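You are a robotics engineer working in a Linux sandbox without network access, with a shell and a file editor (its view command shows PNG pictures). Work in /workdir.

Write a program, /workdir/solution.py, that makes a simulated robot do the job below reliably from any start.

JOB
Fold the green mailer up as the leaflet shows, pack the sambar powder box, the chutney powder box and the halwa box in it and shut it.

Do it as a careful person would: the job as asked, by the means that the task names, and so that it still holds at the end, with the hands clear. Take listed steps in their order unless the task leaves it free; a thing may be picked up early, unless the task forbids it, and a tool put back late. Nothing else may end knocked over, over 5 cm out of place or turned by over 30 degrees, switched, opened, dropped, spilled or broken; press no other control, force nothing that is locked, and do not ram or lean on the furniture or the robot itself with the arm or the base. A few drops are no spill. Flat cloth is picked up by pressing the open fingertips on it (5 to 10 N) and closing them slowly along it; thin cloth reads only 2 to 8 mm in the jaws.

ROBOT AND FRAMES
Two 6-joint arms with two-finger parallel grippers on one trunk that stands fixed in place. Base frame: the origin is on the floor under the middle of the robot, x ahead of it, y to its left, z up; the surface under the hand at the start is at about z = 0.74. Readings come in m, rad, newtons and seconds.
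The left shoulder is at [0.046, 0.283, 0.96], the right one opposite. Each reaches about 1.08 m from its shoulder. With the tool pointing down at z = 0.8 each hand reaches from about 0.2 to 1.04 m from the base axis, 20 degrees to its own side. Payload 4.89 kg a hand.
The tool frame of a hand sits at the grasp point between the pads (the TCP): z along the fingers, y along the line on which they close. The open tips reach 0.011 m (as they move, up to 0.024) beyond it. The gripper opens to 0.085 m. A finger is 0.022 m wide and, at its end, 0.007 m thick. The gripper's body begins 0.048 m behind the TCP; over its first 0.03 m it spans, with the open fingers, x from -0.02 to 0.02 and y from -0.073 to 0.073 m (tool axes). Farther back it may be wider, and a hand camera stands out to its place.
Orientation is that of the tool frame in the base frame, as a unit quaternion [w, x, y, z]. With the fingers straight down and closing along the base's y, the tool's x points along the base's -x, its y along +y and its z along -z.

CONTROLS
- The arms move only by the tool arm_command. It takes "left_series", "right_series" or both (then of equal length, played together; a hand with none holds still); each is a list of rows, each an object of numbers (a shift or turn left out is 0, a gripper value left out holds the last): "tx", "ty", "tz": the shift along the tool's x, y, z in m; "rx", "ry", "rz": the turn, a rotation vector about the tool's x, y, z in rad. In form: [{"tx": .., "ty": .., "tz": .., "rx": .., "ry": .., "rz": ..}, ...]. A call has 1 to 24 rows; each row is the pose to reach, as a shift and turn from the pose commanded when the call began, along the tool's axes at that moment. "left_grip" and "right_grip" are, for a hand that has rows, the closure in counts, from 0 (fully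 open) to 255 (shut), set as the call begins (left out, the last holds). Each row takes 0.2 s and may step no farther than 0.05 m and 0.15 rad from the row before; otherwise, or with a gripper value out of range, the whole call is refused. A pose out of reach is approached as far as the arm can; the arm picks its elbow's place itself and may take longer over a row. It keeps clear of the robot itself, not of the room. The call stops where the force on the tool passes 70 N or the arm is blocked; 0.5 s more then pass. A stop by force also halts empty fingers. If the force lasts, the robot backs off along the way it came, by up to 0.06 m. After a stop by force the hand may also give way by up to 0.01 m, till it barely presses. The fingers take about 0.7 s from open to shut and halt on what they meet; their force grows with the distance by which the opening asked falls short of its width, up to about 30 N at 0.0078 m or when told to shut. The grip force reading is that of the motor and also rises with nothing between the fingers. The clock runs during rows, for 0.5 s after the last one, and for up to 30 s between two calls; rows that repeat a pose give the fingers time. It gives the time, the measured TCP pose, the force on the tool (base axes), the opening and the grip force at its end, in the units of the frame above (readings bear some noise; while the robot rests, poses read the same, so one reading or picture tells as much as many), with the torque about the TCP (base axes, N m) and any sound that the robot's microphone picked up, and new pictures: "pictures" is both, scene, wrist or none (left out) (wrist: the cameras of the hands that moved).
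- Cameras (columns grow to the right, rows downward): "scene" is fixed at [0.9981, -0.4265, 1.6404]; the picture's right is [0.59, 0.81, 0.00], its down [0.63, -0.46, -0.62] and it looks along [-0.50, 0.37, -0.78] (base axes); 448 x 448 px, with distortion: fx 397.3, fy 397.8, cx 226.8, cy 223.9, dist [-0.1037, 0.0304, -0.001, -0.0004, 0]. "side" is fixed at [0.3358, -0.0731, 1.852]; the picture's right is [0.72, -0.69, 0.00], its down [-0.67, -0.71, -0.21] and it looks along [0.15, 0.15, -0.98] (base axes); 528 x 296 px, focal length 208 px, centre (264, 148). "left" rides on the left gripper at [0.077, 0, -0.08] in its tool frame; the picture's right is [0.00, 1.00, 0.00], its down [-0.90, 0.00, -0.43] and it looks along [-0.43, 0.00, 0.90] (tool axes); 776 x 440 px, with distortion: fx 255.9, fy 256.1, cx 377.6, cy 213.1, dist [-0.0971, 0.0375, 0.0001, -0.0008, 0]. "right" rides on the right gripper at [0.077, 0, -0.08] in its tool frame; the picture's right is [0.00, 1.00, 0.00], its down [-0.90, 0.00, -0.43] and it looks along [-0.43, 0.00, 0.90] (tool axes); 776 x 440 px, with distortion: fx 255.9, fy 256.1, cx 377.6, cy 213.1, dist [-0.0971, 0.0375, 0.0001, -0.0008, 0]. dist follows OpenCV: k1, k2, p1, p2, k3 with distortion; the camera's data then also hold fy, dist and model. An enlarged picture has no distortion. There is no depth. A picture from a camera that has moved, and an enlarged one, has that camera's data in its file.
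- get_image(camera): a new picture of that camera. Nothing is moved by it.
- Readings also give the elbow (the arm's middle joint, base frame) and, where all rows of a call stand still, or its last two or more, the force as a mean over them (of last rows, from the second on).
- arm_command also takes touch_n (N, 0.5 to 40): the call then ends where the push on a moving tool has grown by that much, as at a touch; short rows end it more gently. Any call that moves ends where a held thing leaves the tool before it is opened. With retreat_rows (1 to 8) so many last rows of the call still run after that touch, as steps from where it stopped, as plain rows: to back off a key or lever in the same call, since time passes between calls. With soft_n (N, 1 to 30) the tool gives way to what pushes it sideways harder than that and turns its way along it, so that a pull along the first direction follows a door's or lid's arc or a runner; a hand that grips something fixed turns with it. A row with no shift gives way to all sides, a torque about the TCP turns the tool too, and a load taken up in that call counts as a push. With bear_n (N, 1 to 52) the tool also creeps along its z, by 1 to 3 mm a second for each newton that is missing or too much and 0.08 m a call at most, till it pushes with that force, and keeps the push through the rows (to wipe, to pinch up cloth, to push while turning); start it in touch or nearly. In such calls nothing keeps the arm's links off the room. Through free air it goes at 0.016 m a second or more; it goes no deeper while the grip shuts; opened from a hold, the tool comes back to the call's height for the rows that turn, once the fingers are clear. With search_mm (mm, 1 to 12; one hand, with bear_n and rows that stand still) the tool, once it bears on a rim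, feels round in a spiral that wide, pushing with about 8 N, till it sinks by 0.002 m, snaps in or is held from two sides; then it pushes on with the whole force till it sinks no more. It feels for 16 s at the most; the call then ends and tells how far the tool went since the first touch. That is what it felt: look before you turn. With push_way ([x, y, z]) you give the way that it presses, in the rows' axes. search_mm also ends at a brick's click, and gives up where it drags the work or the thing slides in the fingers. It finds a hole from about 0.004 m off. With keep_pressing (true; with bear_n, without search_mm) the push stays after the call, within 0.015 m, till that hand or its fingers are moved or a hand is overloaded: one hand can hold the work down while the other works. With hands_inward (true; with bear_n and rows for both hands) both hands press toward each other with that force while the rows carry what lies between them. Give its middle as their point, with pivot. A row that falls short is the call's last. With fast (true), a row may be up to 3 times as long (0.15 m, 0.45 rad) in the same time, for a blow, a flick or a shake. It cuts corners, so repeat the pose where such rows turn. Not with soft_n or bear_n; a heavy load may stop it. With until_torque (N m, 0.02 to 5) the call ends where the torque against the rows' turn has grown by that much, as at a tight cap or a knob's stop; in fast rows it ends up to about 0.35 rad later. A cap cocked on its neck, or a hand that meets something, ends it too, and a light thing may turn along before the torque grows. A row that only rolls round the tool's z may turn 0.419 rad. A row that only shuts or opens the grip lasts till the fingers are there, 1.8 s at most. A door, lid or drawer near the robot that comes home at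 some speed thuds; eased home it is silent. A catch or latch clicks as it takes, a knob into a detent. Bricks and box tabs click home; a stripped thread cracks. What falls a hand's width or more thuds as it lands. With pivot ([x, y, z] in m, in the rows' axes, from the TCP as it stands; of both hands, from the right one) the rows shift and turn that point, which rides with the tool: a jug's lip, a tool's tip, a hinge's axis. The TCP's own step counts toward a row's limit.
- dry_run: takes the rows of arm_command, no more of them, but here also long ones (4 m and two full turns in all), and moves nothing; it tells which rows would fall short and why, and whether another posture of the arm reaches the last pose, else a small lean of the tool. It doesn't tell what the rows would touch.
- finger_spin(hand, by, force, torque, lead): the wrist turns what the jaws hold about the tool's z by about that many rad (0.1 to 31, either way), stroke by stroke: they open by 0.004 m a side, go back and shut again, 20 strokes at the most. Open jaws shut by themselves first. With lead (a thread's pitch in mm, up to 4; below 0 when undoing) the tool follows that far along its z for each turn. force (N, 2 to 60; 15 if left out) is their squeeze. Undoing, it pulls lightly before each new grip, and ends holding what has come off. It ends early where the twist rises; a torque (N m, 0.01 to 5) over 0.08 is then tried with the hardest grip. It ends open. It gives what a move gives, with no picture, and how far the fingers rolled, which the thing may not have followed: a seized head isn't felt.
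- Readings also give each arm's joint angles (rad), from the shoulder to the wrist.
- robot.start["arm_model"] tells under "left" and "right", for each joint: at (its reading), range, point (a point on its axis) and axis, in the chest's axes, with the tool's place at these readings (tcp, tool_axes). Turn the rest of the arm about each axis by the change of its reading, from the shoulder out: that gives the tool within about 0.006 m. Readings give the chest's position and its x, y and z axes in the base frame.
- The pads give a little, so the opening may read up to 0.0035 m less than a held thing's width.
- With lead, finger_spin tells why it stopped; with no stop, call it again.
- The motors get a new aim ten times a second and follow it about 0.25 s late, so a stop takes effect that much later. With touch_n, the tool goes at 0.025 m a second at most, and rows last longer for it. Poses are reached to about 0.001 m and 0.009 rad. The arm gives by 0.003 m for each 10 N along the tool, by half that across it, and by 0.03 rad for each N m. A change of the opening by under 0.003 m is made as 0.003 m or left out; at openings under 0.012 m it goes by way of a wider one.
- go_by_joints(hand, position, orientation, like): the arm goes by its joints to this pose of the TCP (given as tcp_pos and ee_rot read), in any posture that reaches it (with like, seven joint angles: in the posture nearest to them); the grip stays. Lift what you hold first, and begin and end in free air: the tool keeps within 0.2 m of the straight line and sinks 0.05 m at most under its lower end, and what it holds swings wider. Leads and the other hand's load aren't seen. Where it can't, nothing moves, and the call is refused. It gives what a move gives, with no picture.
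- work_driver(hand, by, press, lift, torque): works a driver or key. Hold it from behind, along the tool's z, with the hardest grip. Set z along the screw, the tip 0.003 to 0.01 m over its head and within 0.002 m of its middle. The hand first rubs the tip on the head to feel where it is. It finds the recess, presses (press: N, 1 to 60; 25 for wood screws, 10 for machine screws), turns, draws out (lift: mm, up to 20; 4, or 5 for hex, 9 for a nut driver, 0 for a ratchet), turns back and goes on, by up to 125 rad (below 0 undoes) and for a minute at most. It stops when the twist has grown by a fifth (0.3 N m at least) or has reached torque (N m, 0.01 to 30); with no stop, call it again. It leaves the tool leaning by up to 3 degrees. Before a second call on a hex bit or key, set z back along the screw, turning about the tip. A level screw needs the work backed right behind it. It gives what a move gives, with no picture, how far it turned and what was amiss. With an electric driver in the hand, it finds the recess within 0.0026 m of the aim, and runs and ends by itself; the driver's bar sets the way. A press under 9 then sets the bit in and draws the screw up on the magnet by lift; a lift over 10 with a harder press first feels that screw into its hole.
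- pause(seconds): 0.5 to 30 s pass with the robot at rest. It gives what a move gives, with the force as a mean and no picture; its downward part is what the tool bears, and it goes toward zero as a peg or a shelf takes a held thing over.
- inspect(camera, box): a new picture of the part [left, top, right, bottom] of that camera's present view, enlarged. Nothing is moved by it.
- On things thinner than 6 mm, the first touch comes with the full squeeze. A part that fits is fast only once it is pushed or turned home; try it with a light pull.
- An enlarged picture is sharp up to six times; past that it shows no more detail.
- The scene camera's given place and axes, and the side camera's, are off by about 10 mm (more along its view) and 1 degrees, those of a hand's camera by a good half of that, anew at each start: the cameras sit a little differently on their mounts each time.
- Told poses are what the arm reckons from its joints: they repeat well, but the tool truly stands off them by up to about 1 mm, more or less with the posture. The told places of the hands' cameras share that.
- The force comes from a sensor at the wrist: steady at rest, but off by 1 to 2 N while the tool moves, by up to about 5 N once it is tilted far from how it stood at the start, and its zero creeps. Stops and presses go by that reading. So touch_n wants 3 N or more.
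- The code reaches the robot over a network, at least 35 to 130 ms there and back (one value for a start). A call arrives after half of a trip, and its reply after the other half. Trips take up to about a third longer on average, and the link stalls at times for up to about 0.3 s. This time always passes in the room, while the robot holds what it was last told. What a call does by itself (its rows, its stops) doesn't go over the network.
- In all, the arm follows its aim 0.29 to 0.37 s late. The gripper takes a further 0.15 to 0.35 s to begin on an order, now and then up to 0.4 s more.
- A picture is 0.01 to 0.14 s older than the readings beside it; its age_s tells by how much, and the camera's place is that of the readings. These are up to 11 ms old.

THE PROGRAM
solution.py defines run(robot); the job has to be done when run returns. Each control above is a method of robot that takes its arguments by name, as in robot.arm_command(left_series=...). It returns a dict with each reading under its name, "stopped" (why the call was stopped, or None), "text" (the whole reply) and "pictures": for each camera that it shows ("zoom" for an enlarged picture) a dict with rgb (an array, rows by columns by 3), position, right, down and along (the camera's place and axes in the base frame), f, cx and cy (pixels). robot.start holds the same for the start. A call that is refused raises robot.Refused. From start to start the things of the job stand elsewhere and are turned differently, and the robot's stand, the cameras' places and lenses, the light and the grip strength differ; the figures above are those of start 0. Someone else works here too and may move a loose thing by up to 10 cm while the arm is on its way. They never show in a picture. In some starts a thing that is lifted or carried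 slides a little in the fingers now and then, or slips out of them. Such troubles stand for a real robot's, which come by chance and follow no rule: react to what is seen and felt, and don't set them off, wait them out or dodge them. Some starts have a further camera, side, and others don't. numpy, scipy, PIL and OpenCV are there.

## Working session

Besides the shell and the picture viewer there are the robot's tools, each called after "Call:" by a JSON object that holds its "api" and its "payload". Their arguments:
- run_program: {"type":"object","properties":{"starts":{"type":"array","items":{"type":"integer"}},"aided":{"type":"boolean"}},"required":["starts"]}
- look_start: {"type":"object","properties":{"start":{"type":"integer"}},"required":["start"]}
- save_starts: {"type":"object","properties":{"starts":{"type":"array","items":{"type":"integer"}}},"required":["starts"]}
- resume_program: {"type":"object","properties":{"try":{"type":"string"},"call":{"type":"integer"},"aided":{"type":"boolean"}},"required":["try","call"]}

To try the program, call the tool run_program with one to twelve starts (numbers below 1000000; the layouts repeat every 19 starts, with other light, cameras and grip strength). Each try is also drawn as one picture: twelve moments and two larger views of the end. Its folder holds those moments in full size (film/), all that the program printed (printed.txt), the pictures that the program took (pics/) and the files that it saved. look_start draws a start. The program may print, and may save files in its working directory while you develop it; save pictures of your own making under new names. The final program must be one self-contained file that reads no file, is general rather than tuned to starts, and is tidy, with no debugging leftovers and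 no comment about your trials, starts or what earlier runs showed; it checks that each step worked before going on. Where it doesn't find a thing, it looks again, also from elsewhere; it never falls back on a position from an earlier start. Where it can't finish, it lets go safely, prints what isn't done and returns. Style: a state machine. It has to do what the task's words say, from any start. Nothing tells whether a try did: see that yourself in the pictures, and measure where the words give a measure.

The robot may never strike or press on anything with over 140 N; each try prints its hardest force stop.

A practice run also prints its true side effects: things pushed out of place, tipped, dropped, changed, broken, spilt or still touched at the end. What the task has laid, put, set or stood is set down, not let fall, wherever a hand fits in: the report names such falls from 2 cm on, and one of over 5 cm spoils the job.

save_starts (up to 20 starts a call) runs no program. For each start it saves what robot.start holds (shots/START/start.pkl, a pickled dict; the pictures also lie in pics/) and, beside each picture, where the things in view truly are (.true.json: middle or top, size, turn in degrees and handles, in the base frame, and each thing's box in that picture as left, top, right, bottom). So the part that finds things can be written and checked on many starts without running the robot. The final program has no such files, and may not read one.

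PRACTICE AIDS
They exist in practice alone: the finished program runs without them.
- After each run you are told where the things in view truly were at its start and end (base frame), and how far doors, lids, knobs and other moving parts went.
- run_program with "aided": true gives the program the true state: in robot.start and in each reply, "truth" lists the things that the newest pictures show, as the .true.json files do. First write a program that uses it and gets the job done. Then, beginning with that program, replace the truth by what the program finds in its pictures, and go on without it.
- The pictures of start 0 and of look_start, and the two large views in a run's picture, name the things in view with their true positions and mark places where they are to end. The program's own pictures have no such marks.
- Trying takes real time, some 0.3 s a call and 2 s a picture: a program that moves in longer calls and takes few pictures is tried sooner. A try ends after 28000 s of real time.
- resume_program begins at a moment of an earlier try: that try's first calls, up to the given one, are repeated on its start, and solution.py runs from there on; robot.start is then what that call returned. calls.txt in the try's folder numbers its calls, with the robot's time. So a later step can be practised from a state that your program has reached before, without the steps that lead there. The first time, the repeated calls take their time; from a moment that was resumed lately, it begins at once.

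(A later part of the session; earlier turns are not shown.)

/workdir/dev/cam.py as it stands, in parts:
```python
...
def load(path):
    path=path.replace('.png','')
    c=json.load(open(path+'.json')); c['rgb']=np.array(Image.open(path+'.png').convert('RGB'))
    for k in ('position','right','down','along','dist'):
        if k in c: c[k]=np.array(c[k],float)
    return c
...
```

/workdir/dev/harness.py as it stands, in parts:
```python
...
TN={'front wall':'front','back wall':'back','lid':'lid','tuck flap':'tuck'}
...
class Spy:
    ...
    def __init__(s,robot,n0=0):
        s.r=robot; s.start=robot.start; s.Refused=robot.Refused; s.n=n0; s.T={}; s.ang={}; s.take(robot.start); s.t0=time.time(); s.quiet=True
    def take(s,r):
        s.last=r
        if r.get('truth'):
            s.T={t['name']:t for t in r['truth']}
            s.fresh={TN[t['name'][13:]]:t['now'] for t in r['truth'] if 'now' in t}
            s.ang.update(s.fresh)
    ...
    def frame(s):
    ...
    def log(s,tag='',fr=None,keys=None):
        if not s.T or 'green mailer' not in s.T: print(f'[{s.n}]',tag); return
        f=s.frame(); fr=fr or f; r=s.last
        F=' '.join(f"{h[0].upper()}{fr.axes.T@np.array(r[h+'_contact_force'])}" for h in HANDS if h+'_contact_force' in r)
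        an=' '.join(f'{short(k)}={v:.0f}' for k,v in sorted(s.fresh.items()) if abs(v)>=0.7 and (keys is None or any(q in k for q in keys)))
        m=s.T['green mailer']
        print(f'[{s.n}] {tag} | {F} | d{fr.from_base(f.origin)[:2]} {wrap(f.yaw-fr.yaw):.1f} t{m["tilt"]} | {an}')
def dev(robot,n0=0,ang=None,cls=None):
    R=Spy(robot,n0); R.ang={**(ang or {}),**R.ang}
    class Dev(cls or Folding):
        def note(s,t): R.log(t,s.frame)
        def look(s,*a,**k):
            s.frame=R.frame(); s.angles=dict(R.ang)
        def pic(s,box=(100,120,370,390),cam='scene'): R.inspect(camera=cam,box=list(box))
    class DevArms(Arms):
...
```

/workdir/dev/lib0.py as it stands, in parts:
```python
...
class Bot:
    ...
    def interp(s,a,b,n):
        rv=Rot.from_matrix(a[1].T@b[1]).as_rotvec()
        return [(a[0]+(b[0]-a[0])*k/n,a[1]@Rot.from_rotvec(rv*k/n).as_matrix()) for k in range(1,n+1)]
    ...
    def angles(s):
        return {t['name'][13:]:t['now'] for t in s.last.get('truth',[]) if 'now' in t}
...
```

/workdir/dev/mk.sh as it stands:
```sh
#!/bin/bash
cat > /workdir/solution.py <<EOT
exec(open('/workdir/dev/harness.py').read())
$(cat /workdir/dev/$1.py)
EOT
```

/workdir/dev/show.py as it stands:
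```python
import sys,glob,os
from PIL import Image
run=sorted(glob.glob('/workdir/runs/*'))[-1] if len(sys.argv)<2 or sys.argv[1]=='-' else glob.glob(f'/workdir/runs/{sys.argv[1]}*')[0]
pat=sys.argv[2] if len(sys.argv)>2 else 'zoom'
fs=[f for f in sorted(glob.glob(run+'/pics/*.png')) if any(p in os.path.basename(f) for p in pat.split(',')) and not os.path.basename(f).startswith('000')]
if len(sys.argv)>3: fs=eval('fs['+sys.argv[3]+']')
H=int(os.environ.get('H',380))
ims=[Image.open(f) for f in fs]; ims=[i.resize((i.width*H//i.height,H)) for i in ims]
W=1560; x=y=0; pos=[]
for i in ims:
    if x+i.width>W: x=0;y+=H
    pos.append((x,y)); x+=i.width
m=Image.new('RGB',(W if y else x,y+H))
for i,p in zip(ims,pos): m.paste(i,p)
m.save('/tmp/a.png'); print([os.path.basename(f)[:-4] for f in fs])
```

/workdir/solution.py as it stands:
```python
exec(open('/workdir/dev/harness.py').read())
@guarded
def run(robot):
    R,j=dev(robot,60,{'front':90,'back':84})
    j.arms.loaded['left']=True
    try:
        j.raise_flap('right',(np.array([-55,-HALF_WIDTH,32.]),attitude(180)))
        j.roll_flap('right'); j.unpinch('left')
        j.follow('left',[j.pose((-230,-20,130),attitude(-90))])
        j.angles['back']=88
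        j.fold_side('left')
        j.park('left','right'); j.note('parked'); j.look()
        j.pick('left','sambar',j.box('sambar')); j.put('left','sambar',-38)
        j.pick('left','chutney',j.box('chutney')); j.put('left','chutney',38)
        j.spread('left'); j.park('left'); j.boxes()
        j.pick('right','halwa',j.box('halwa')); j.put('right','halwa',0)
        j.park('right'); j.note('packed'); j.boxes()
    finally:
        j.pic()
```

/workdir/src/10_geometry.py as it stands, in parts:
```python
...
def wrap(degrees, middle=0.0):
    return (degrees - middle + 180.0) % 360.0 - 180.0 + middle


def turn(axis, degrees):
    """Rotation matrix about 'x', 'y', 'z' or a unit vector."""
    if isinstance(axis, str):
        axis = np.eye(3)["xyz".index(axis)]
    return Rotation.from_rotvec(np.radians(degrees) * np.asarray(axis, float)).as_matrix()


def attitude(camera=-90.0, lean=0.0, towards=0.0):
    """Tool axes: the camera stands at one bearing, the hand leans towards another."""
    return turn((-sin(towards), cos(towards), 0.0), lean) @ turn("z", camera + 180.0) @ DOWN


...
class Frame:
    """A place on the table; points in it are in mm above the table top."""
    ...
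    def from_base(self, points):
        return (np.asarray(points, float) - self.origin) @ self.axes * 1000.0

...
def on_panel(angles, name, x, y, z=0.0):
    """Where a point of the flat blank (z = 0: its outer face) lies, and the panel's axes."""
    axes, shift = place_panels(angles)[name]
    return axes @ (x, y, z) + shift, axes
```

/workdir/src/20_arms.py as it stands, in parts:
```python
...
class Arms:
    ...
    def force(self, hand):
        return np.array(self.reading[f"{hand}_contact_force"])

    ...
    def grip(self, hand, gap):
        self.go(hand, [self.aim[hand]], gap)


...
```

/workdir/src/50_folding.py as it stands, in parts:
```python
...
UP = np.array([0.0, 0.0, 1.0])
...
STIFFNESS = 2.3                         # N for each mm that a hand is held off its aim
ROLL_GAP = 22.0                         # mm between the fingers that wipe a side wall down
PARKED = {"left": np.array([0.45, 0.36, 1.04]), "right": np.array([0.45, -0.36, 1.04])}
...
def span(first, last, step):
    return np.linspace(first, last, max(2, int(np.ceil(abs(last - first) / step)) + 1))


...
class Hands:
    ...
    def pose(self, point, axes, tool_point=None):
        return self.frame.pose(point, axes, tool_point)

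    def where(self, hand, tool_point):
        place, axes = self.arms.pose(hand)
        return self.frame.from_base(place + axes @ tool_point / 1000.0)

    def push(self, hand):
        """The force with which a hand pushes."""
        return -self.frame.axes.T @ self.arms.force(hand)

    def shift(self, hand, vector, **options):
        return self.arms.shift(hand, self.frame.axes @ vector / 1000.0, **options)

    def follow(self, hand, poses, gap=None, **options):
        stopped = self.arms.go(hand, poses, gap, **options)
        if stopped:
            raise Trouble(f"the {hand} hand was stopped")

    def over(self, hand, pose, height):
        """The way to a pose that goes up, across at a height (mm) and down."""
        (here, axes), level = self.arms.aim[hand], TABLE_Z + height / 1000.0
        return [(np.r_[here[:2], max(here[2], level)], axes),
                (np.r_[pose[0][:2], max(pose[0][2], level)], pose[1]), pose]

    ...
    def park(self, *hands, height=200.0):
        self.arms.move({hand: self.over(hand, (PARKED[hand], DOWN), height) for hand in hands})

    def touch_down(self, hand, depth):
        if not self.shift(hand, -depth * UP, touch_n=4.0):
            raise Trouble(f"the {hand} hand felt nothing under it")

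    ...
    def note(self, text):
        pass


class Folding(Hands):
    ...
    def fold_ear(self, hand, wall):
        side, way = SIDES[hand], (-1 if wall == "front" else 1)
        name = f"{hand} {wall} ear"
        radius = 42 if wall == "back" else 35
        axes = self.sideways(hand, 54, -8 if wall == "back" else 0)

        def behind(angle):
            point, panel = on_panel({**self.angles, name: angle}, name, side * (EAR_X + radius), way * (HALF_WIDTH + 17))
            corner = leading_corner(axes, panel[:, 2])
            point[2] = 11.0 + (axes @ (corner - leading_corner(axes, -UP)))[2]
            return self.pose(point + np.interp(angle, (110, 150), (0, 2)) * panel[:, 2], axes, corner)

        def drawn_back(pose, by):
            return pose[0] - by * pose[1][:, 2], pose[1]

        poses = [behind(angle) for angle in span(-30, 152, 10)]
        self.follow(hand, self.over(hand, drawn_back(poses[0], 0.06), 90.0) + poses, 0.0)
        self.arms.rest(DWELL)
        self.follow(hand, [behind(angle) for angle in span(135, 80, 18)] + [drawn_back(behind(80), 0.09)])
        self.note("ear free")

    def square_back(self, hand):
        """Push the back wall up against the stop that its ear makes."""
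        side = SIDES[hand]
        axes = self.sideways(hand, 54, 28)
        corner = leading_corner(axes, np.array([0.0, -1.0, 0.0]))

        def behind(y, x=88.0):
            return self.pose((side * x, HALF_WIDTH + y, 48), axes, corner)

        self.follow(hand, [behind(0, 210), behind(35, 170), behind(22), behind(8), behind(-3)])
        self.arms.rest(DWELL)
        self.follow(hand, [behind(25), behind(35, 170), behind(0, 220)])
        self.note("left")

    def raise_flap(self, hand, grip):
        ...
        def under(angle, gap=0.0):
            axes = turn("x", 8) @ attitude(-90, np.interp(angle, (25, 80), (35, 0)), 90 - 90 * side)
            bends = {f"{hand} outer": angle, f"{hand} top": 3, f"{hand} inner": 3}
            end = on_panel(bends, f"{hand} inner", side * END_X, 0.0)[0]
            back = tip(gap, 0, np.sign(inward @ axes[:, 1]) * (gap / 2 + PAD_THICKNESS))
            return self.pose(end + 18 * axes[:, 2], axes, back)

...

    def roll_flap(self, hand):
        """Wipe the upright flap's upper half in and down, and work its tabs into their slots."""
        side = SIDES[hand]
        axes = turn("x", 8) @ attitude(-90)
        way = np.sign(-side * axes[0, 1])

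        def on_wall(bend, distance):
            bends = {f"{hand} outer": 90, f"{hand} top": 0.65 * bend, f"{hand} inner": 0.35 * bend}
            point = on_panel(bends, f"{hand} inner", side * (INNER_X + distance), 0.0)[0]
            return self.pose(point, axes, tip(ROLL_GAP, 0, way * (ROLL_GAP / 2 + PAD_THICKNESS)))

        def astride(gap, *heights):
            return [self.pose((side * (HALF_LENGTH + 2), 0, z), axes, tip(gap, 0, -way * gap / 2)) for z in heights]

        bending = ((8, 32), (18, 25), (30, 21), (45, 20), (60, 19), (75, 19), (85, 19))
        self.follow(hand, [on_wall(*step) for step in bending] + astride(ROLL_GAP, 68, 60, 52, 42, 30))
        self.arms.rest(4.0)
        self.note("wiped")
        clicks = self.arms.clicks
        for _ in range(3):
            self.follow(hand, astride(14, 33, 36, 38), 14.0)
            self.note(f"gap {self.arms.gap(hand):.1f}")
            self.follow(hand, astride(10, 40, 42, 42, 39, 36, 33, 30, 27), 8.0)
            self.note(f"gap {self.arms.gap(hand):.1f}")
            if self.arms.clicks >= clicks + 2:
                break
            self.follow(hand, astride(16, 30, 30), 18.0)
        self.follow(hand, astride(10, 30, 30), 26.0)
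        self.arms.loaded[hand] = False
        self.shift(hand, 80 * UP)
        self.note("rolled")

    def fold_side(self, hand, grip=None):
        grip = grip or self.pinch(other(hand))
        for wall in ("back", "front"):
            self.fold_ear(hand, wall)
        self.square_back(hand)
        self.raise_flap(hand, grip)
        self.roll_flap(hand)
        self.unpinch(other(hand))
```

```bash
cd /workdir && rm -f solution.py && python - <<'E' && dev/mk.sh t2
import json,glob
f=glob.glob('shots/9/**/*scene*.true.json',recursive=True)[0]
print(str(json.load(open(f)))[:900])
s=open('src/50_folding.py').read()
i=s.index('    def roll_flap'); k=s.index('    def fold_side')
s=s[:i]+'''    def roll_flap(self, hand):
        """Wipe the upright flap's upper half in and down, and press its tabs home with the palm."""
        side = SIDES[hand]
        axes = turn("x", ROLL_TILT) @ attitude(-90)
        way = np.sign(-side * axes[0, 1])

        def on_wall(bend, distance):
            bends = {f"{hand} outer": 90, f"{hand} top": 0.62 * bend, f"{hand} inner": 0.38 * bend}
            point = on_panel(bends, f"{hand} inner", side * (INNER_X + distance), 10.0)[0]
            return self.pose(point, axes, tip(ROLL_GAP, PAD_HALF_WIDTH, way * (ROLL_GAP / 2 + PAD_THICKNESS)))

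        def astride(gap, *heights):
            outer_pad = tip(gap, PAD_HALF_WIDTH, -way * gap / 2)
            return [self.pose((side * (HALF_LENGTH + 2), 12, z), axes, outer_pad) for z in heights]

        bending = ((8, 34), (20, 30), (35, 28), (50, 27), (65, 27), (82, 27))
        self.follow(hand, [on_wall(*step) for step in bending] + astride(ROLL_GAP, 66, 58, 50, 42))
        self.note("wiped")
        clicks = self.arms.clicks
        for _ in range(3):
            self.follow(hand, astride(18, 40, 40), 18.0)
            self.follow(hand, astride(10, 42, 44, 44, 44), 7.0)
            self.note(f"gap {self.arms.gap(hand):.1f}")
            self.follow(hand, astride(9, 35, 26, 18, 12, 7, 2, -2, -2))
            self.note(f"pressed, gap {self.arms.gap(hand):.1f} z {self.where(hand, tip(9, 11))[2]:.1f}")
            self.follow(hand, astride(10, 12, 20), 18.0)
            if self.arms.clicks >= clicks + 2:
                break
        self.arms.loaded[hand] = False
        self.follow(hand, astride(14, 25, 90), 26.0)
        self.note("rolled")

'''+s[k:]
s=s.replace('ROLL_GAP = 22.0 ','ROLL_TILT = 38.0                        # degrees by which that hand leans to the front\nROLL_GAP = 30.0 ')
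s=s.replace('axes = turn("x", 8) @ attitude(-90, np.interp(angle, (25, 80), (35, 0)), 90 - 90 * side)',
 'axes = (turn("x", np.interp(angle, (35, 85), (5, ROLL_TILT)))\n                    @ attitude(-90, np.interp(angle, (25, 80), (35, 0)), 90 - 90 * side))')
s=s.replace('''        self.note("ear free")
''','').replace('''        self.note("left")
''','')
open('src/50_folding.py','w').write(s)
open('src/60_packing.py','w').write('''# ---------------------------------------------------------------- packing

BOXES = {"sambar": (90.0, 52.0), "chutney": (75.0, 50.0), "halwa": (85.0, 50.0)}
BOX_HEIGHT = 20.0
BOX_AXES = attitude(-90, 15, -90)       # a box is held across its width, clear of the open lid
BOX_Y = 3.5


class Packing(Folding):
    def pick(self, hand, name, box):
        """Take a box across its width; its frame has y along its length."""
        width = BOXES[name][1]
        box = Frame(box.x, box.y, wrap(2 * box.yaw, 2 * (ROLL_MIDDLE[hand] - 90)) / 2)

        def at(z):
            return box.pose((0, 0, z), BOX_AXES, tip(width))

        self.follow(hand, self.over(hand, at(40), 110.0) + [at(20), at(8)], width + 24)
        self.follow(hand, [at(8)] * 3, width - 6)
        self.note(f"gripped {self.arms.gap(hand):.1f}")
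        self.arms.carrying = True
        self.follow(hand, [at(25)])

    def put(self, hand, name, x):
        width = BOXES[name][1]

        def at(y, z):
            return self.pose((x, y, z), BOX_AXES, tip(width))

        self.follow(hand, self.over(hand, at(-12, 88), 110.0) + [at(-2, 74), at(BOX_Y, 50), at(BOX_Y, 18)])
        self.touch_down(hand, 14.0)
        self.note(f"down {self.where(hand, tip(width))}")
        self.arms.carrying = False
        self.arms.grip(hand, width + 5)
        self.follow(hand, [at(BOX_Y, 30), at(-25, 95)])

    def spread(self, hand):
        """Push the first two boxes apart with the backs of the opening fingers."""
        def at(y, z, gap):
            return self.pose((0, y, z), BOX_AXES, tip(gap))

        self.follow(hand, [at(-25, 95, 0), at(BOX_Y, 40, 0), at(BOX_Y, 12, 0)], 0.0)
        for gap in (20, 38, 56):
            self.follow(hand, [at(BOX_Y, 11, gap)], gap)
        self.follow(hand, [at(BOX_Y, 11, 56)], 48.0)
        self.follow(hand, [at(BOX_Y, 35, 48), at(-25, 95, 48)])
''')
s=open('dev/harness.py').read()
s=s.replace("class Dev(cls or Folding):","class Dev(cls or globals().get('Closing') or Packing):")
s=s.replace("        def pic(s","""        def box(s,n):
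            t=[t for k,t in R.ALL.items() if k.startswith(n)][0]; return Frame(*t['centre'][:2],t['yaw']+90)
        def boxes(s):
            for n in BOXES:
                t=[t for k,t in R.ALL.items() if k.startswith(n)][0]; print('   ',n,s.frame.from_base(t['centre']),round(wrap(2*(t['yaw']+90-s.frame.yaw))/2,1),t.get('tilt'))
        def pic(s""")
s=s.replace("s.T={}; s.ang={};","s.T={}; s.ALL={}; s.ang={};").replace("            s.fresh={TN","            s.ALL.update(s.T)\n            s.fresh={TN")
s=s.replace("if abs(v)>=0.7 and","if abs(v)>=1.6 and not ('ear' in k and (86<v<92 or -11<v<0)) and")
open('dev/harness.py','w').write(s)
E
ls solution.py; python -c "exec(open('/workdir/dev/harness.py').read())"
```

```text
{'time_s': 0.0, 'things': [{'name': 'green mailer', 'centre': [0.572, 0.027, 0.741], 'size': [0.216, 0.121, 0.003], 'yaw': -99.0, 'tilt': 0, 'foot_top_z': [0.74, 0.743], 'box': [180, 226, 251, 290]}, {'name': 'sambar powder box', 'centre': [0.634, 0.425, 0.75], 'size': [0.09, 0.052, 0.02], 'yaw': 13.0, 'tilt': 0, 'foot_top_z': [0.74, 0.76], 'box': [167, 166, 200, 186]}, {'name': 'green mailer inside', 'top': [0.576, 0.027, 0.743], 'size': [0.172, 0.094], 'yaw': -99.0}, {'name': 'chutney powder box', 'centre': [0.406, 0.319, 0.75], 'size': [0.075, 0.05, 0.02], 'yaw': -33.0, 'tilt': 0, 'foot_top_z': [0.74, 0.76], 'box': [102, 199, 134, 216]}, {'name': 'halwa box', 'centre': [0.499, -0.309, 0.75], 'size': [0.085, 0.05, 0.02], 'yaw': -58.0, 'tilt': 0, 'foot_top_z': [0.74, 0.76], 'box': [217, 349, 274, 399]}, {'name': 'green mailer right outer wall', 'centre': [0.55, -0.111, 0.741], 'moves': 
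solution.py
```

Call:
{"api": "resume_program", "payload": {"try": "runs/022_start9", "call": 60, "aided": true}}

```text
start 9: the program ran to its end; ended at 279 s after 44 calls; force stops 1, the hardest at 76 N; side effects: parcel front is still touched; parcel left side is still touched; parcel left inner is still touched; picture: runs/031_start9/film.png
truly, at the start (base frame, m): green mailer middle [0.572, 0.027, 0.741], turned -99.0 degrees; sambar powder box middle [0.634, 0.425, 0.75], turned 13.0 degrees; green mailer inside top [0.576, 0.027, 0.743], turned -99.0 degrees; chutney powder box middle [0.406, 0.319, 0.75], turned -33.0 degrees; halwa box middle [0.499, -0.309, 0.75], turned -58.0 degrees; green mailer right outer wall middle [0.55, -0.111, 0.741], turned to -0.0 degrees (shut 90.0, open 0.0); green mailer left inner wall middle [0.605, 0.234, 0.741], turned to 0.0 degrees (shut 90.0, open 0.0); green mailer right wall top middle [0.545, -0.145, 0.741], turned to 0.0 degrees (shut 90.0, open 0.0); green mailer right inner wall middle [0.539, -0.179, 0.741], turned to 0.0 degrees (shut 90.0, open 0.0); green mailer right front ear middle [0.462, -0.089, 0.741], turned to -0.0 degrees (shut 90.0, open 0.0); green mailer right back ear middle [0.641, -0.117, 0.741], turned to 0.0 degrees (shut 90.0, open 0.0); green mailer left wall top middle [0.6, 0.2, 0.741], turned to 0.0 degrees (shut 90.0, open 0.0); green mailer front wall middle [0.482, 0.042, 0.741], turned to 0.0 degrees (shut 90.0, open 0.0); green mailer back wall middle [0.663, 0.013, 0.741], turned to -0.0 degrees (shut 90.0, open 0.0); green mailer left outer wall middle [0.594, 0.165, 0.741], turned to -0.0 degrees (shut 90.0, open 0.0); green mailer left front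 ear middle [0.503, 0.172, 0.741], turned to -0.0 degrees (shut 90.0, open 0.0)
truly, at the end (base frame, m): green mailer middle [0.471, 0.002, 0.742], turned -90.0 degrees; sambar powder box middle [0.634, 0.425, 0.75], turned 13.0 degrees; green mailer inside top [0.475, 0.002, 0.743], turned -90.0 degrees; chutney powder box middle [0.406, 0.319, 0.75], turned -33.0 degrees; halwa box middle [0.499, -0.309, 0.75], turned -58.0 degrees; green mailer left wall top middle [0.471, 0.108, 0.805], turned to 90.4 degrees (shut 90.0, open 0.0); green mailer left inner wall middle [0.471, 0.096, 0.776], turned to 73.5 degrees (shut 90.0, open 0.0); green mailer left outer wall middle [0.471, 0.111, 0.774], turned to 89.0 degrees (shut 90.0, open 0.0); green mailer left back ear middle [0.506, 0.107, 0.773], turned to 89.5 degrees (shut 90.0, open 0.0); green mailer left front ear middle [0.438, 0.108, 0.773], turned to 89.5 degrees (shut 90.0, open 0.0); green mailer front wall middle [0.41, 0.002, 0.773], turned to 89.7 degrees (shut 90.0, open 0.0); green mailer right front ear middle [0.437, -0.103, 0.772], turned to 89.5 degrees (shut 90.0, open 0.0); green mailer right wall top middle [0.471, -0.103, 0.805], turned to 78.7 degrees (shut 90.0, open 0.0); green mailer right inner wall middle [0.471, -0.099, 0.775], turned to 100.5 degrees (shut 90.0, open 0.0); green mailer right outer wall middle [0.471, -0.106, 0.773], turned to 89.7 degrees (shut 90.0, open 0.0); green mailer left lid wing middle [0.534, 0.122, 0.865], turned to 6.6 degrees (shut 90.0, open 0.0)
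truly, parts that move: green mailer right outer wall turns from 90 (shut) to 0 (open) degrees: -0 at the start, -0 to 90.4 on the way, 89.7 at the end; green mailer left inner wall turns from 90 (shut) to 0 (open) degrees: 0 at the start, 0 to 73.5 on the way, 73.5 at the end; green mailer right wall top turns from 90 (shut) to 0 (open) degrees: 0 at the start, 0 to 79.8 on the way, 78.7 at the end; green mailer right inner wall turns from 90 (shut) to 0 (open) degrees: 0 at the start, 0 to 119.5 on the way, 100.5 at the end; green mailer right front ear turns from 90 (shut) to 0 (open) degrees: -0 at the start, -0 to 90 on the way, 89.5 at the end; green mailer right back ear turns from 90 (shut) to 0 (open) degrees: 0 at the start, 0 to 90.3 on the way, 89.5 at the end; green mailer left wall top turns from 90 (shut) to 0 (open) degrees: 0 at the start, 0 to 99.7 on the way, 90.4 at the end; green mailer front wall turns from 90 (shut) to 0 (open) degrees: 0 at the start, 0 to 91.4 on the way, 89.7 at the end
[66] upright | L[-0.3 -0.9 -0.2] R[0.1 0.  1.3] | d[-1.1  0. ] 0.1 t0 | back=81 front=90 RI=5 RO=90 RT=6
[67] wiped | L[ 0.8  0.  -0.5] R[-0.7 -0.8  3.7] | d[-0.9  0.5] 0.3 t0 | back=82 front=90 lid=4 RI=72 RO=89 RT=66
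[69] gap 9.5 | L[1.2 0.5 2.1] R[-2.2 -2.  -2.7] | d[-0.2  0.7] 0.2 t0 | back=82 front=89 lid=4 RI=113 RO=90 RT=66
[70] pressed, gap 9.1 z 12.2 | L[ 3.1  2.6 -0.6] R[ 0.  -3.4 34.8] | d[-0. -0.] 0.0 t0 | back=83 front=90 RI=109 RO=90 RT=71
[73] gap 9.1 | L[ 0.7 -0.7  1.7] R[-2.2 -0.5 -2.9] | d[ 0.2 -1.7] -0.5 t2 | back=83 front=91 lid=4 RI=120 RO=90 RT=60
  ~~ call 74 heard: click, click
[74] pressed, gap 9.5 z 9.3 | L[ 1.   0.2 -0.5] R[-1.2 -2.  28.5] | d[-0.  -1.1] -0.3 t0 | back=84 front=90 RI=100 RO=90 RT=80
[76] rolled | L[ 0.  -0.2  0.1] R[-0.8 -0.7  0.2] | d[-0.5 -0.5] -0.2 t0 | back=88 front=90 lid=4 RI=100 RO=90 RT=79
[82] pinched 2.8 | L[-0.1 -0.   0. ] R[-0.4 -0.3  0.7] | d[-0.5  0.3] 0.2 t0 | back=88 front=90 lid=4 RI=100 RO=90 RT=79
[99] upright | L[-4.  -1.  -2.2] R[-0.2  0.3  0.6] | d[-0.3  0.3] -0.1 t1 | front=90 LI=6 LO=90 LT=7 LW=7 RI=100 RO=90 RT=79
[100] wiped | L[-1.9 -2.1  2.4] R[-1.1  1.8 -0.8] | d[0.1 0.2] -0.0 t0 | front=90 LI=33 LO=90 LT=100 LW=7 RI=100 RO=90 RT=79
[102] gap 17.1 | L[ 3.6 -3.9 -1.2] R[-6.7  1.8  0.2] | d[-2.5  0.2] 0.4 t1 | front=90 LI=67 LO=89 LT=95 LW=7 RI=100 RO=90 RT=79
  !! call 103 stopped in row 8 (left hand): the force on the tool passed its limit at 76 N (the readings are from after the stop); the commanded pose is now the measured one
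TROUBLE the left hand was stopped ['fold_side:338', 'roll_flap:323', 'follow:54']
```

```bash
cd /workdir && rm -f solution.py && python - <<'E' && dev/mk.sh t2
s=open('src/50_folding.py').read()
i=s.index('    def roll_flap'); k=s.index('    def fold_side')
s=s[:i]+'''    def roll_flap(self, hand):
        """Wipe the upright flap's upper half in and down, and press its tabs home with the palm."""
        side = SIDES[hand]
        upright, leaning = (turn("x", tilt) @ attitude(-90) for tilt in (ROLL_TILT, 38.0))
        way = np.sign(-side * upright[0, 1])

        def on_wall(bend):
            bends = {f"{hand} outer": 90, f"{hand} top": 0.62 * bend, f"{hand} inner": 0.38 * bend}
            point = on_panel(bends, f"{hand} inner", side * (INNER_X + ROLL_GAP - 2), 0.0)[0]
            return self.pose(point, upright, tip(ROLL_GAP, PAD_HALF_WIDTH, way * (ROLL_GAP / 2 + PAD_THICKNESS)))

        def astride(gap, *heights, axes=upright, y=0.0):
            outer_pad = tip(gap, PAD_HALF_WIDTH, -way * gap / 2)
            return [self.pose((side * (HALF_LENGTH + 2), y, z), axes, outer_pad) for z in heights]

        def low(gap, *heights):
            return astride(gap, *heights, axes=leaning, y=12.0)

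        self.follow(hand, [on_wall(bend) for bend in span(12, 82, 14)] + astride(ROLL_GAP, 66, 54, 42, 30))
        self.note("wiped")
        self.follow(hand, astride(29, 28, 28), 29.0)
        clicks = self.arms.clicks
        for squeeze in (8.3, 9.3, 7.3, 8.3):
            self.follow(hand, astride(19, 28, 29, 30), 19.0)
            self.note(f"gap {self.arms.gap(hand):.1f}")
            self.follow(hand, astride(11, *span(32, 42, 2)), 3.0)
            self.note(f"gap {self.arms.gap(hand):.1f}")
            self.follow(hand, astride(12, 40, 38) + low(12, 34, 22, 15), 12.5)
            self.follow(hand, low(10, 15, 15, 15, 11, 7, 4), squeeze)
            self.note(f"gap {self.arms.gap(hand):.1f}")
            if self.arms.gap(hand) < 12.0:
                self.shift(hand, -UP * np.clip(42.0 + self.push(hand)[2], 0.0, 35.0) / STIFFNESS, step=0.003)
            self.note(f"pressed, gap {self.arms.gap(hand):.1f} z {self.where(hand, tip(9, 11))[2]:.1f}")
            self.follow(hand, low(12, 12, 20, 38), 15.0)
            if self.arms.clicks >= clicks + 2:
                break
        self.arms.loaded[hand] = False
        self.follow(hand, low(14, 50, 90), 26.0)
        self.note("rolled")

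'''+s[k:]
s=s.replace('ROLL_TILT = 38.0 ','ROLL_TILT = 12.0 ').replace('ROLL_GAP = 30.0 ','ROLL_GAP = 40.0 ')
s=s.replace('''        self.square_back(hand)
''','''        if self.angles["back"] < 86:
            self.square_back(hand)
''')
open('src/50_folding.py','w').write(s)
E
```

```text
(no output)
```

Call:
{"api": "resume_program", "payload": {"try": "runs/022_start9", "call": 60, "aided": true}}

```text
start 9: the program ran to its end; ended at 300 s after 58 calls; force stops 0; side effects: none; picture: runs/032_start9/film.png
truly, at the start (base frame, m): green mailer middle [0.572, 0.027, 0.741], turned -99.0 degrees; sambar powder box middle [0.634, 0.425, 0.75], turned 13.0 degrees; green mailer inside top [0.576, 0.027, 0.743], turned -99.0 degrees; chutney powder box middle [0.406, 0.319, 0.75], turned -33.0 degrees; halwa box middle [0.499, -0.309, 0.75], turned -58.0 degrees; green mailer right outer wall middle [0.55, -0.111, 0.741], turned to -0.0 degrees (shut 90.0, open 0.0); green mailer left inner wall middle [0.605, 0.234, 0.741], turned to 0.0 degrees (shut 90.0, open 0.0); green mailer right wall top middle [0.545, -0.145, 0.741], turned to 0.0 degrees (shut 90.0, open 0.0); green mailer right inner wall middle [0.539, -0.179, 0.741], turned to 0.0 degrees (shut 90.0, open 0.0); green mailer right front ear middle [0.462, -0.089, 0.741], turned to -0.0 degrees (shut 90.0, open 0.0); green mailer right back ear middle [0.641, -0.117, 0.741], turned to 0.0 degrees (shut 90.0, open 0.0); green mailer left wall top middle [0.6, 0.2, 0.741], turned to 0.0 degrees (shut 90.0, open 0.0); green mailer front wall middle [0.482, 0.042, 0.741], turned to 0.0 degrees (shut 90.0, open 0.0); green mailer back wall middle [0.663, 0.013, 0.741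], turned to -0.0 degrees (shut 90.0, open 0.0); green mailer left outer wall middle [0.594, 0.165, 0.741], turned to -0.0 degrees (shut 90.0, open 0.0); green mailer left front ear middle [0.503, 0.172, 0.741], turned to -0.0 degrees (shut 90.0, open 0.0)
truly, at the end (base frame, m): green mailer middle [0.47, 0.002, 0.741], turned -90.0 degrees; sambar powder box middle [0.662, 0.429, 0.75], turned 18.0 degrees; green mailer inside top [0.474, 0.002, 0.743], turned -90.0 degrees; chutney powder box middle [0.406, 0.319, 0.75], turned -33.0 degrees; halwa box middle [0.499, -0.309, 0.75], turned -58.0 degrees; green mailer right lid wing middle [0.528, -0.119, 0.864], turned to 0.2 degrees (shut 90.0, open 0.0); green mailer left lid wing middle [0.529, 0.122, 0.864], turned to 0.4 degrees (shut 90.0, open 0.0); green mailer left back ear middle [0.505, 0.107, 0.772], turned to 89.5 degrees (shut 90.0, open 0.0); green mailer right wall top middle [0.47, -0.103, 0.805], turned to 79.0 degrees (shut 90.0, open 0.0); green mailer left outer wall middle [0.471, 0.111, 0.773], turned to 89.6 degrees (shut 90.0, open 0.0); green mailer left wall top middle [0.471, 0.107, 0.805], turned to 83.8 degrees (shut 90.0, open 0.0); green mailer left inner wall middle [0.471, 0.103, 0.774], turned to 95.5 degrees (shut 90.0, open 0.0); green mailer right outer wall middle [0.47, -0.106, 0.773], turned to 89.7 degrees (shut 90.0, open 0.0); green mailer left front ear middle [0.437, 0.107, 0.772], turned to 89.5 degrees (shut 90.0, open 0.0); green mailer right front ear middle [0.436, -0.103, 0.772], turned to 89.5 degrees (shut 90.0, open 0.0); green mailer right inner wall middle [0.47, -0.099, 0.775], turned to 100.2 degrees (shut 90.0, open 0.0)
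truly, parts that move: green mailer right outer wall turns from 90 (shut) to 0 (open) degrees: -0 at the start, -0 to 90.4 on the way, 89.7 at the end; green mailer left inner wall turns from 90 (shut) to 0 (open) degrees: 0 at the start, 0 to 109.8 on the way, 95.5 at the end; green mailer right wall top turns from 90 (shut) to 0 (open) degrees: 0 at the start, 0 to 79.2 on the way, 79 at the end; green mailer right inner wall turns from 90 (shut) to 0 (open) degrees: 0 at the start, 0 to 121.3 on the way, 100.2 at the end; green mailer right front ear turns from 90 (shut) to 0 (open) degrees: -0 at the start, -0 to 90 on the way, 89.5 at the end; green mailer right back ear turns from 90 (shut) to 0 (open) degrees: 0 at the start, 0 to 90 on the way, 89.5 at the end; green mailer left wall top turns from 90 (shut) to 0 (open) degrees: 0 at the start, 0 to 99.5 on the way, 83.8 at the end; green mailer front wall turns from 90 (shut) to 0 (open) degrees: 0 at the start, 0 to 90.9 on the way, 89.9 at the end
.6 0.7] R[-1.3 -0.4  2.7] | d[-0.8  0.5] 0.2 t0 | back=82 front=90 lid=4 RI=78 RO=89 RT=61
[69] gap 17.5 | L[-0.6  0.3  1.4] R[-0.7 -1.  -1.7] | d[-0.7 -0.1] 0.0 t1 | back=82 front=90 lid=4 RI=108 RO=89 RT=59
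[70] gap 9.1 | L[-1.8 -1.5  5.8] R[ 1.3  0.7 -7. ] | d[-0.2  0.1] -0.4 t1 | back=82 front=90 lid=4 RI=121 RO=90 RT=59
[72] gap 9.1 | L[-0.1 -1.6 -0.2] R[ 0.8 -1.1 18. ] | d[-0.6 -0.5] -0.1 t0 | back=82 front=90 RI=118 RO=90 RT=62
[73] pressed, gap 9.1 z 10.4 | L[ 0.4 -0.3 -0.4] R[ 2.8 -0.8 43.4] | d[-0.6 -0.5] -0.1 t0 | back=83 front=90 RI=115 RO=90 RT=65
[75] gap 19.9 | L[-0.1 -2.1  0.1] R[-0.6  1.3  0. ] | d[ 0.  -0.5] -0.5 t0 | back=82 front=90 lid=4 RI=111 RO=89 RT=52
[76] gap 9.1 | L[-2.5 -3.   7.2] R[ 1.3  2.7 -7.7] | d[ 0.4 -0.9] -0.4 t2 | back=82 front=91 lid=4 RI=121 RO=90 RT=58
[79] gap 9.5 | L[-0.2 -1.6  1.2] R[-0.7  1.1 18. ] | d[-0.5 -0.2] -0.0 t0 | back=83 front=90 RI=114 RO=90 RT=65
[80] pressed, gap 9.5 z 8.0 | L[ 1.6  0.1 -1.3] R[-1.1  1.6 40. ] | d[-0.5 -0.3] -0.1 t0 | back=83 front=90 RI=102 RO=90 RT=78
  ~~ call 81 heard: click, click
[82] rolled | L[-0.5  0.2 -0.2] R[-0.9 -0.9  0. ] | d[-0.7  0. ] 0.1 t0 | back=88 front=90 lid=4 RI=100 RO=90 RT=79
[88] pinched 2.8 | L[ 0.3 -0.4 -0.1] R[-0.7 -0.4  0.4] | d[-1.4  0.5] 0.1 t0 | back=88 front=90 lid=4 RI=100 RO=90 RT=79
[102] upright | L[-2.2 -0.2 -0.2] R[ 0.4 -0.2 -0.2] | d[-0.8  0.6] 0.1 t0 | front=90 LI=6 LO=90 LT=7 RI=100 RO=90 RT=79
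[103] wiped | L[-1.4 -0.   1.8] R[-0.5 -0.  -1.1] | d[-0.8  0.5] 0.2 t0 | front=90 LI=36 LO=90 LT=100 RI=100 RO=90 RT=79
[105] gap 21.7 | L[-0.6 -0.6 -0.1] R[-1.   0.2 -0.1] | d[-1.5  0.6] 0.2 t1 | front=90 LI=63 LO=89 LT=98 RI=100 RO=90 RT=79
[106] gap 9.1 | L[-3.6  0.8 -6.7] R[ 1.  -1.1  5.5] | d[-1.7  0.4] 0.4 t2 | front=91 LI=110 LO=90 LT=70 RI=100 RO=90 RT=79
  ~~ call 107 heard: click, click
[108] gap 9.5 | L[-5.  -2.8 21.9] R[-1.   1.4 -0.7] | d[-0.7  0.6] 0.1 t0 | front=90 LI=99 LO=90 LT=82 RI=100 RO=90 RT=79
[109] pressed, gap 9.5 z 10.9 | L[-7.2 -3.7 37.3] R[-1.1  1.8 -1.1] | d[-0.7  0.6] 0.1 t0 | front=90 LI=98 LO=90 LT=83 RI=100 RO=90 RT=79
[111] rolled | L[-3.6 -0.9 -2. ] R[-0.7  0.2  0. ] | d[-1.   0.5] 0.2 t0 | front=90 LI=96 LO=90 LT=84 RI=100 RO=90 RT=79
[114] parked | L[ 0.4 -0.1  0.2] R[-0.8  0.3  0.2] | d[-1.1  0.6] 0.2 t0 | LI=96 LO=90 LT=84 RI=100 RO=90 RT=79
[116] gripped 49.3 | L[-0.8  0.2  7.5] R[-1.   0.1  0. ] | d[0. 0.] 0.0 t0 | LI=96 LO=90 LT=84 RI=100 RO=90 RT=79
TROUBLE the left hand was stopped ['pick:22', 'follow:54']
```

```bash
cd /workdir && tail -5 runs/032_start9/calls.txt; ls runs/032_start9/film; python - <<'E'
from PIL import Image
import glob
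fs=sorted(glob.glob('/workdir/runs/032_start9/film/*'))
print([Image.open(f).size for f in fs])
E
H=420 python dev/show.py 032 zoom
```

```text
114 290.0 s arm_command
115 293.0 s arm_command
116 299.1 s arm_command
117 300.0 s arm_command
118 300.1 s inspect
00_173s.png
01_184s.png
02_195s.png
03_206s.png
04_220s.png
05_232s.png
06_232s.png
07_249s.png
08_262s.png
09_277s.png
10_293s.png
11_300s.png
[(640, 400), (640, 400), (640, 400), (640, 400), (640, 400), (640, 400), (640, 400), (640, 400), (640, 400), (640, 400), (640, 400), (640, 400)]
['155_zoom']
```

View /workdir/runs/032_start9/film.png

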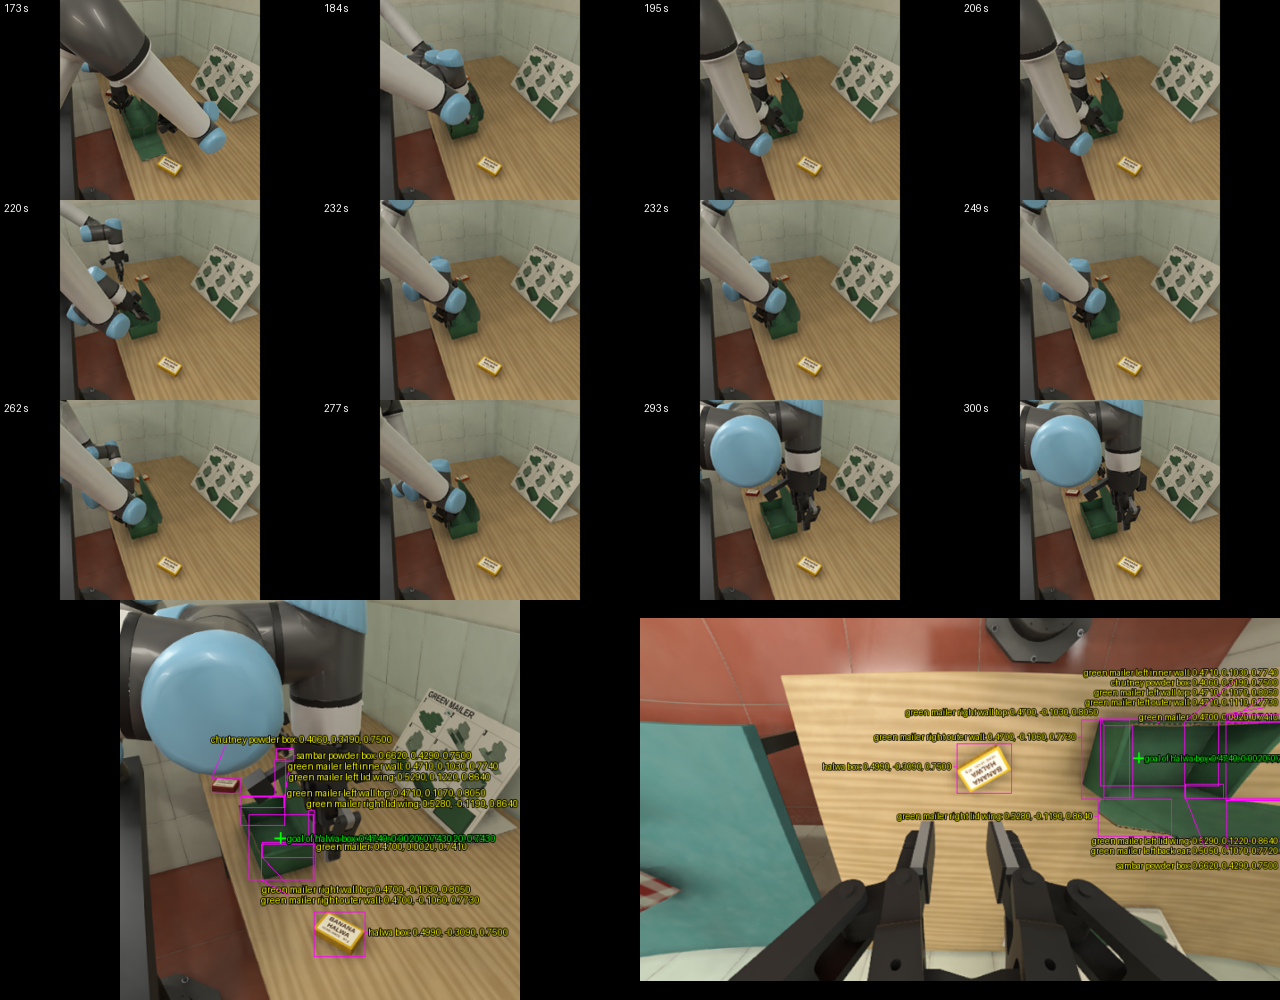

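```bash
cd /workdir && rm -f solution.py && cat > dev/t2.py <<'E'
@guarded
def run(robot):
    R,j=dev(robot,114,{'front':90,'back':88}); R.quiet=False
    keys=['zzz']
    def note(t):
        print(f'[{R.n}]',t,j.arms.force('left'),j.arms.force('right'),'gap',round(j.arms.gap('left'),1),round(j.arms.gap('right'),1),[ (k[:3],v['centre'],v['yaw']) for k,v in R.T.items() if 'box' in k])
    j.note=note
    try:
        note('start')
        for name,hand,x in (('sambar','left',-38),('chutney','left',38),('halwa','right',0)):
            for k in range(3):
                try:
                    j.pick(hand,name,j.box(name)); j.put(hand,name,x); break
                except Trouble as e:
                    note('trouble'); j.arms.carrying=False; j.arms.grip(hand,80); j.shift(hand,100*UP); R.get_image(camera='scene'); note('again')
            if name=='chutney': j.spread('left'); j.park('left'); j.boxes()
        j.park('right'); j.note('packed'); j.boxes()
    finally:
        j.pic()
E
dev/mk.sh t2
```

```text
(no output)
```

Call:
{"api": "resume_program", "payload": {"try": "runs/032_start9", "call": 114, "aided": true}}

```text
start 9: the program ran to its end; ended at 361 s after 36 calls; force stops 0; side effects: none; picture: runs/033_start9/film.png
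truly, at the start (base frame, m): green mailer middle [0.572, 0.027, 0.741], turned -99.0 degrees; sambar powder box middle [0.634, 0.425, 0.75], turned 13.0 degrees; green mailer inside top [0.576, 0.027, 0.743], turned -99.0 degrees; chutney powder box middle [0.406, 0.319, 0.75], turned -33.0 degrees; halwa box middle [0.499, -0.309, 0.75], turned -58.0 degrees; green mailer right outer wall middle [0.55, -0.111, 0.741], turned to -0.0 degrees (shut 90.0, open 0.0); green mailer left inner wall middle [0.605, 0.234, 0.741], turned to 0.0 degrees (shut 90.0, open 0.0); green mailer right wall top middle [0.545, -0.145, 0.741], turned to 0.0 degrees (shut 90.0, open 0.0); green mailer right inner wall middle [0.539, -0.179, 0.741], turned to 0.0 degrees (shut 90.0, open 0.0); green mailer right front ear middle [0.462, -0.089, 0.741], turned to -0.0 degrees (shut 90.0, open 0.0); green mailer right back ear middle [0.641, -0.117, 0.741], turned to 0.0 degrees (shut 90.0, open 0.0); green mailer left wall top middle [0.6, 0.2, 0.741], turned to 0.0 degrees (shut 90.0, open 0.0); green mailer front wall middle [0.482, 0.042, 0.741], turned to 0.0 degrees (shut 90.0, open 0.0); green mailer back wall middle [0.663, 0.013, 0.741], turned to -0.0 degrees (shut 90.0, open 0.0); green mailer left outer wall middle [0.594, 0.165, 0.741], turned to -0.0 degrees (shut 90.0, open 0.0); green mailer left front ear middle [0.503, 0.172, 0.741], turned to -0.0 degrees (shut 90.0, open 0.0)
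truly, at the end (base frame, m): green mailer middle [0.374, -0.175, 0.741], turned -85.0 degrees; sambar powder box middle [0.477, 0.071, 0.75], turned -6.0 degrees; green mailer inside top [0.378, -0.175, 0.743], turned -85.0 degrees; chutney powder box middle [0.475, -0.065, 0.75], turned 5.0 degrees; halwa box middle [0.474, 0.003, 0.75], turned 0.0 degrees; green mailer right lid wing middle [0.425, -0.292, 0.861], turned to 1.4 degrees (shut 90.0, open 0.0); green mailer tuck flap middle [0.379, -0.175, 0.937], turned to 25.2 degrees (shut 90.0, open 0.0); green mailer right wall top middle [0.383, -0.28, 0.805], turned to 81.5 degrees (shut 90.0, open 0.0); green mailer lid middle [0.416, -0.172, 0.861], turned to 17.6 degrees (shut 90.0, open 0.0); green mailer right back ear middle [0.416, -0.277, 0.772], turned to 89.5 degrees (shut 90.0, open 0.0); green mailer right outer wall middle [0.383, -0.283, 0.773], turned to 89.6 degrees (shut 90.0, open 0.0); green mailer right inner wall middle [0.383, -0.276, 0.775], turned to 97.8 degrees (shut 90.0, open 0.0); green mailer right front ear middle [0.349, -0.283, 0.772], turned to 89.5 degrees (shut 90.0, open 0.0); green mailer back wall middle [0.434, -0.17, 0.773], turned to 90.3 degrees (shut 90.0, open 0.0); green mailer front wall middle [0.314, -0.18, 0.773], turned to 89.9 degrees (shut 90.0, open 0.0); green mailer left lid wing middle [0.405, -0.052, 0.861], turned to 0.2 degrees (shut 90.0, open 0.0)
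truly, parts that move: green mailer right outer wall turns from 90 (shut) to 0 (open) degrees: -0 at the start, -0 to 90.4 on the way, 89.6 at the end; green mailer left inner wall turns from 90 (shut) to 0 (open) degrees: 0 at the start, 0 to 109.8 on the way, 87.8 at the end; green mailer right wall top turns from 90 (shut) to 0 (open) degrees: 0 at the start, 0 to 81.5 on the way, 81.5 at the end; green mailer right inner wall turns from 90 (shut) to 0 (open) degrees: 0 at the start, 0 to 121.3 on the way, 97.8 at the end; green mailer right front ear turns from 90 (shut) to 0 (open) degrees: -0 at the start, -0 to 90 on the way, 89.5 at the end; green mailer right back ear turns from 90 (shut) to 0 (open) degrees: 0 at the start, 0 to 90 on the way, 89.5 at the end; green mailer left wall top turns from 90 (shut) to 0 (open) degrees: 0 at the start, 0 to 99.5 on the way, 91.6 at the end; green mailer front wall turns from 90 (shut) to 0 (open) degrees: 0 at the start, 0 to 90.9 on the way, 89.9 at the end
[114] start [-0.1 -0.4  0.2] [0.3 0.8 0.2] gap 26.2 30.1 [('sam', [0.634, 0.425, 0.75], 13.0), ('chu', [0.406, 0.319, 0.75], -33.0), ('hal', [0.499, -0.309, 0.75], -58.0)]
[116] gripped 49.3 [0.6 0.6 7.8] [0.1 0.7 0.5] gap 49.3 30.1 [('sam', [0.662, 0.429, 0.75], 20.0), ('chu', [0.406, 0.319, 0.75], -33.0), ('hal', [0.499, -0.309, 0.75], -58.0)]
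  !! call 117 stopped in row 1 (left hand): the held thing left the tool; the commanded pose is now the measured one
[117] trouble [-0.8  1.8 -1.2] [0.3 1.  0.5] gap 46.5 30.1 [('sam', [0.661, 0.429, 0.75], 19.0), ('chu', [0.406, 0.319, 0.75], -33.0), ('hal', [0.499, -0.309, 0.75], -58.0)]
[120] again [-1.4  0.8 -1. ] [0.2 1.1 0.4] gap 80.5 30.1 [('sam', [0.661, 0.429, 0.75], 19.0), ('chu', [0.406, 0.319, 0.75], -33.0), ('hal', [0.499, -0.309, 0.75], -58.0)]
[122] gripped 52.2 [-1.1  1.1 -0.6] [0.2 0.5 0.3] gap 52.2 30.1 [('sam', [0.661, 0.429, 0.75], 19.0), ('chu', [0.406, 0.319, 0.75], -33.0), ('hal', [0.499, -0.309, 0.75], -58.0)]
[125] down [-37.4   3.9   7.8] [-0.3  1.2 -0.1] [0.4 0.9 0.2] gap 52.2 30.1 [('sam', [0.475, 0.04, 0.75], 0.0), ('chu', [0.406, 0.319, 0.75], -33.0), ('hal', [0.499, -0.309, 0.75], -58.0)]
[129] gripped 50.0 [-1.4  1.   0.9] [0.2 0.8 0.6] gap 50.0 30.1 [('sam', [0.475, 0.04, 0.75], 0.0), ('chu', [0.406, 0.319, 0.75], -33.0), ('hal', [0.499, -0.309, 0.75], -58.0)]
[132] down [38.8  3.1 24.2] [-1.6  2.2  6.2] [0.3 0.7 0.6] gap 50.0 30.1 [('sam', [0.475, 0.04, 0.75], 0.0), ('chu', [0.475, -0.036, 0.766], 0.0), ('hal', [0.502, -0.316, 0.75], -56.0)]
    sambar [-66.9   6.3  10. ] -5.7 0
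    chutney [65.1  4.9 10. ] 5.3 0
    halwa [318.   33.1  10. ] -55.7 0
[143] gripped 50.0 [-0.2 -0.5 -0.2] [1.9 1.6 2.7] gap 47.9 50.0 [('sam', [0.477, 0.069, 0.75], -6.0), ('chu', [0.475, -0.063, 0.75], 5.0), ('hal', [0.503, -0.315, 0.75], -56.0)]
[146] down [0.1 3.6 8.5] [-0.2 -0.6 -0.5] [0.3 0.9 1.1] gap 47.9 50.0 [('sam', [0.477, 0.069, 0.75], -6.0), ('chu', [0.475, -0.063, 0.75], 5.0), ('hal', [0.474, 0.003, 0.75], 0.0)]
[149] packed [-0.1 -0.6 -0.2] [0.1 1.3 0.5] gap 47.9 55.3 [('sam', [0.477, 0.071, 0.75], -6.0), ('chu', [0.475, -0.065, 0.75], 5.0), ('hal', [0.474, 0.003, 0.75], 0.0)]
    sambar [-68.9   6.2  10. ] -5.7 0
    chutney [67.1  4.9 10. ] 5.3 0
    halwa [-0.9  3.6 10. ] 0.3 0
```

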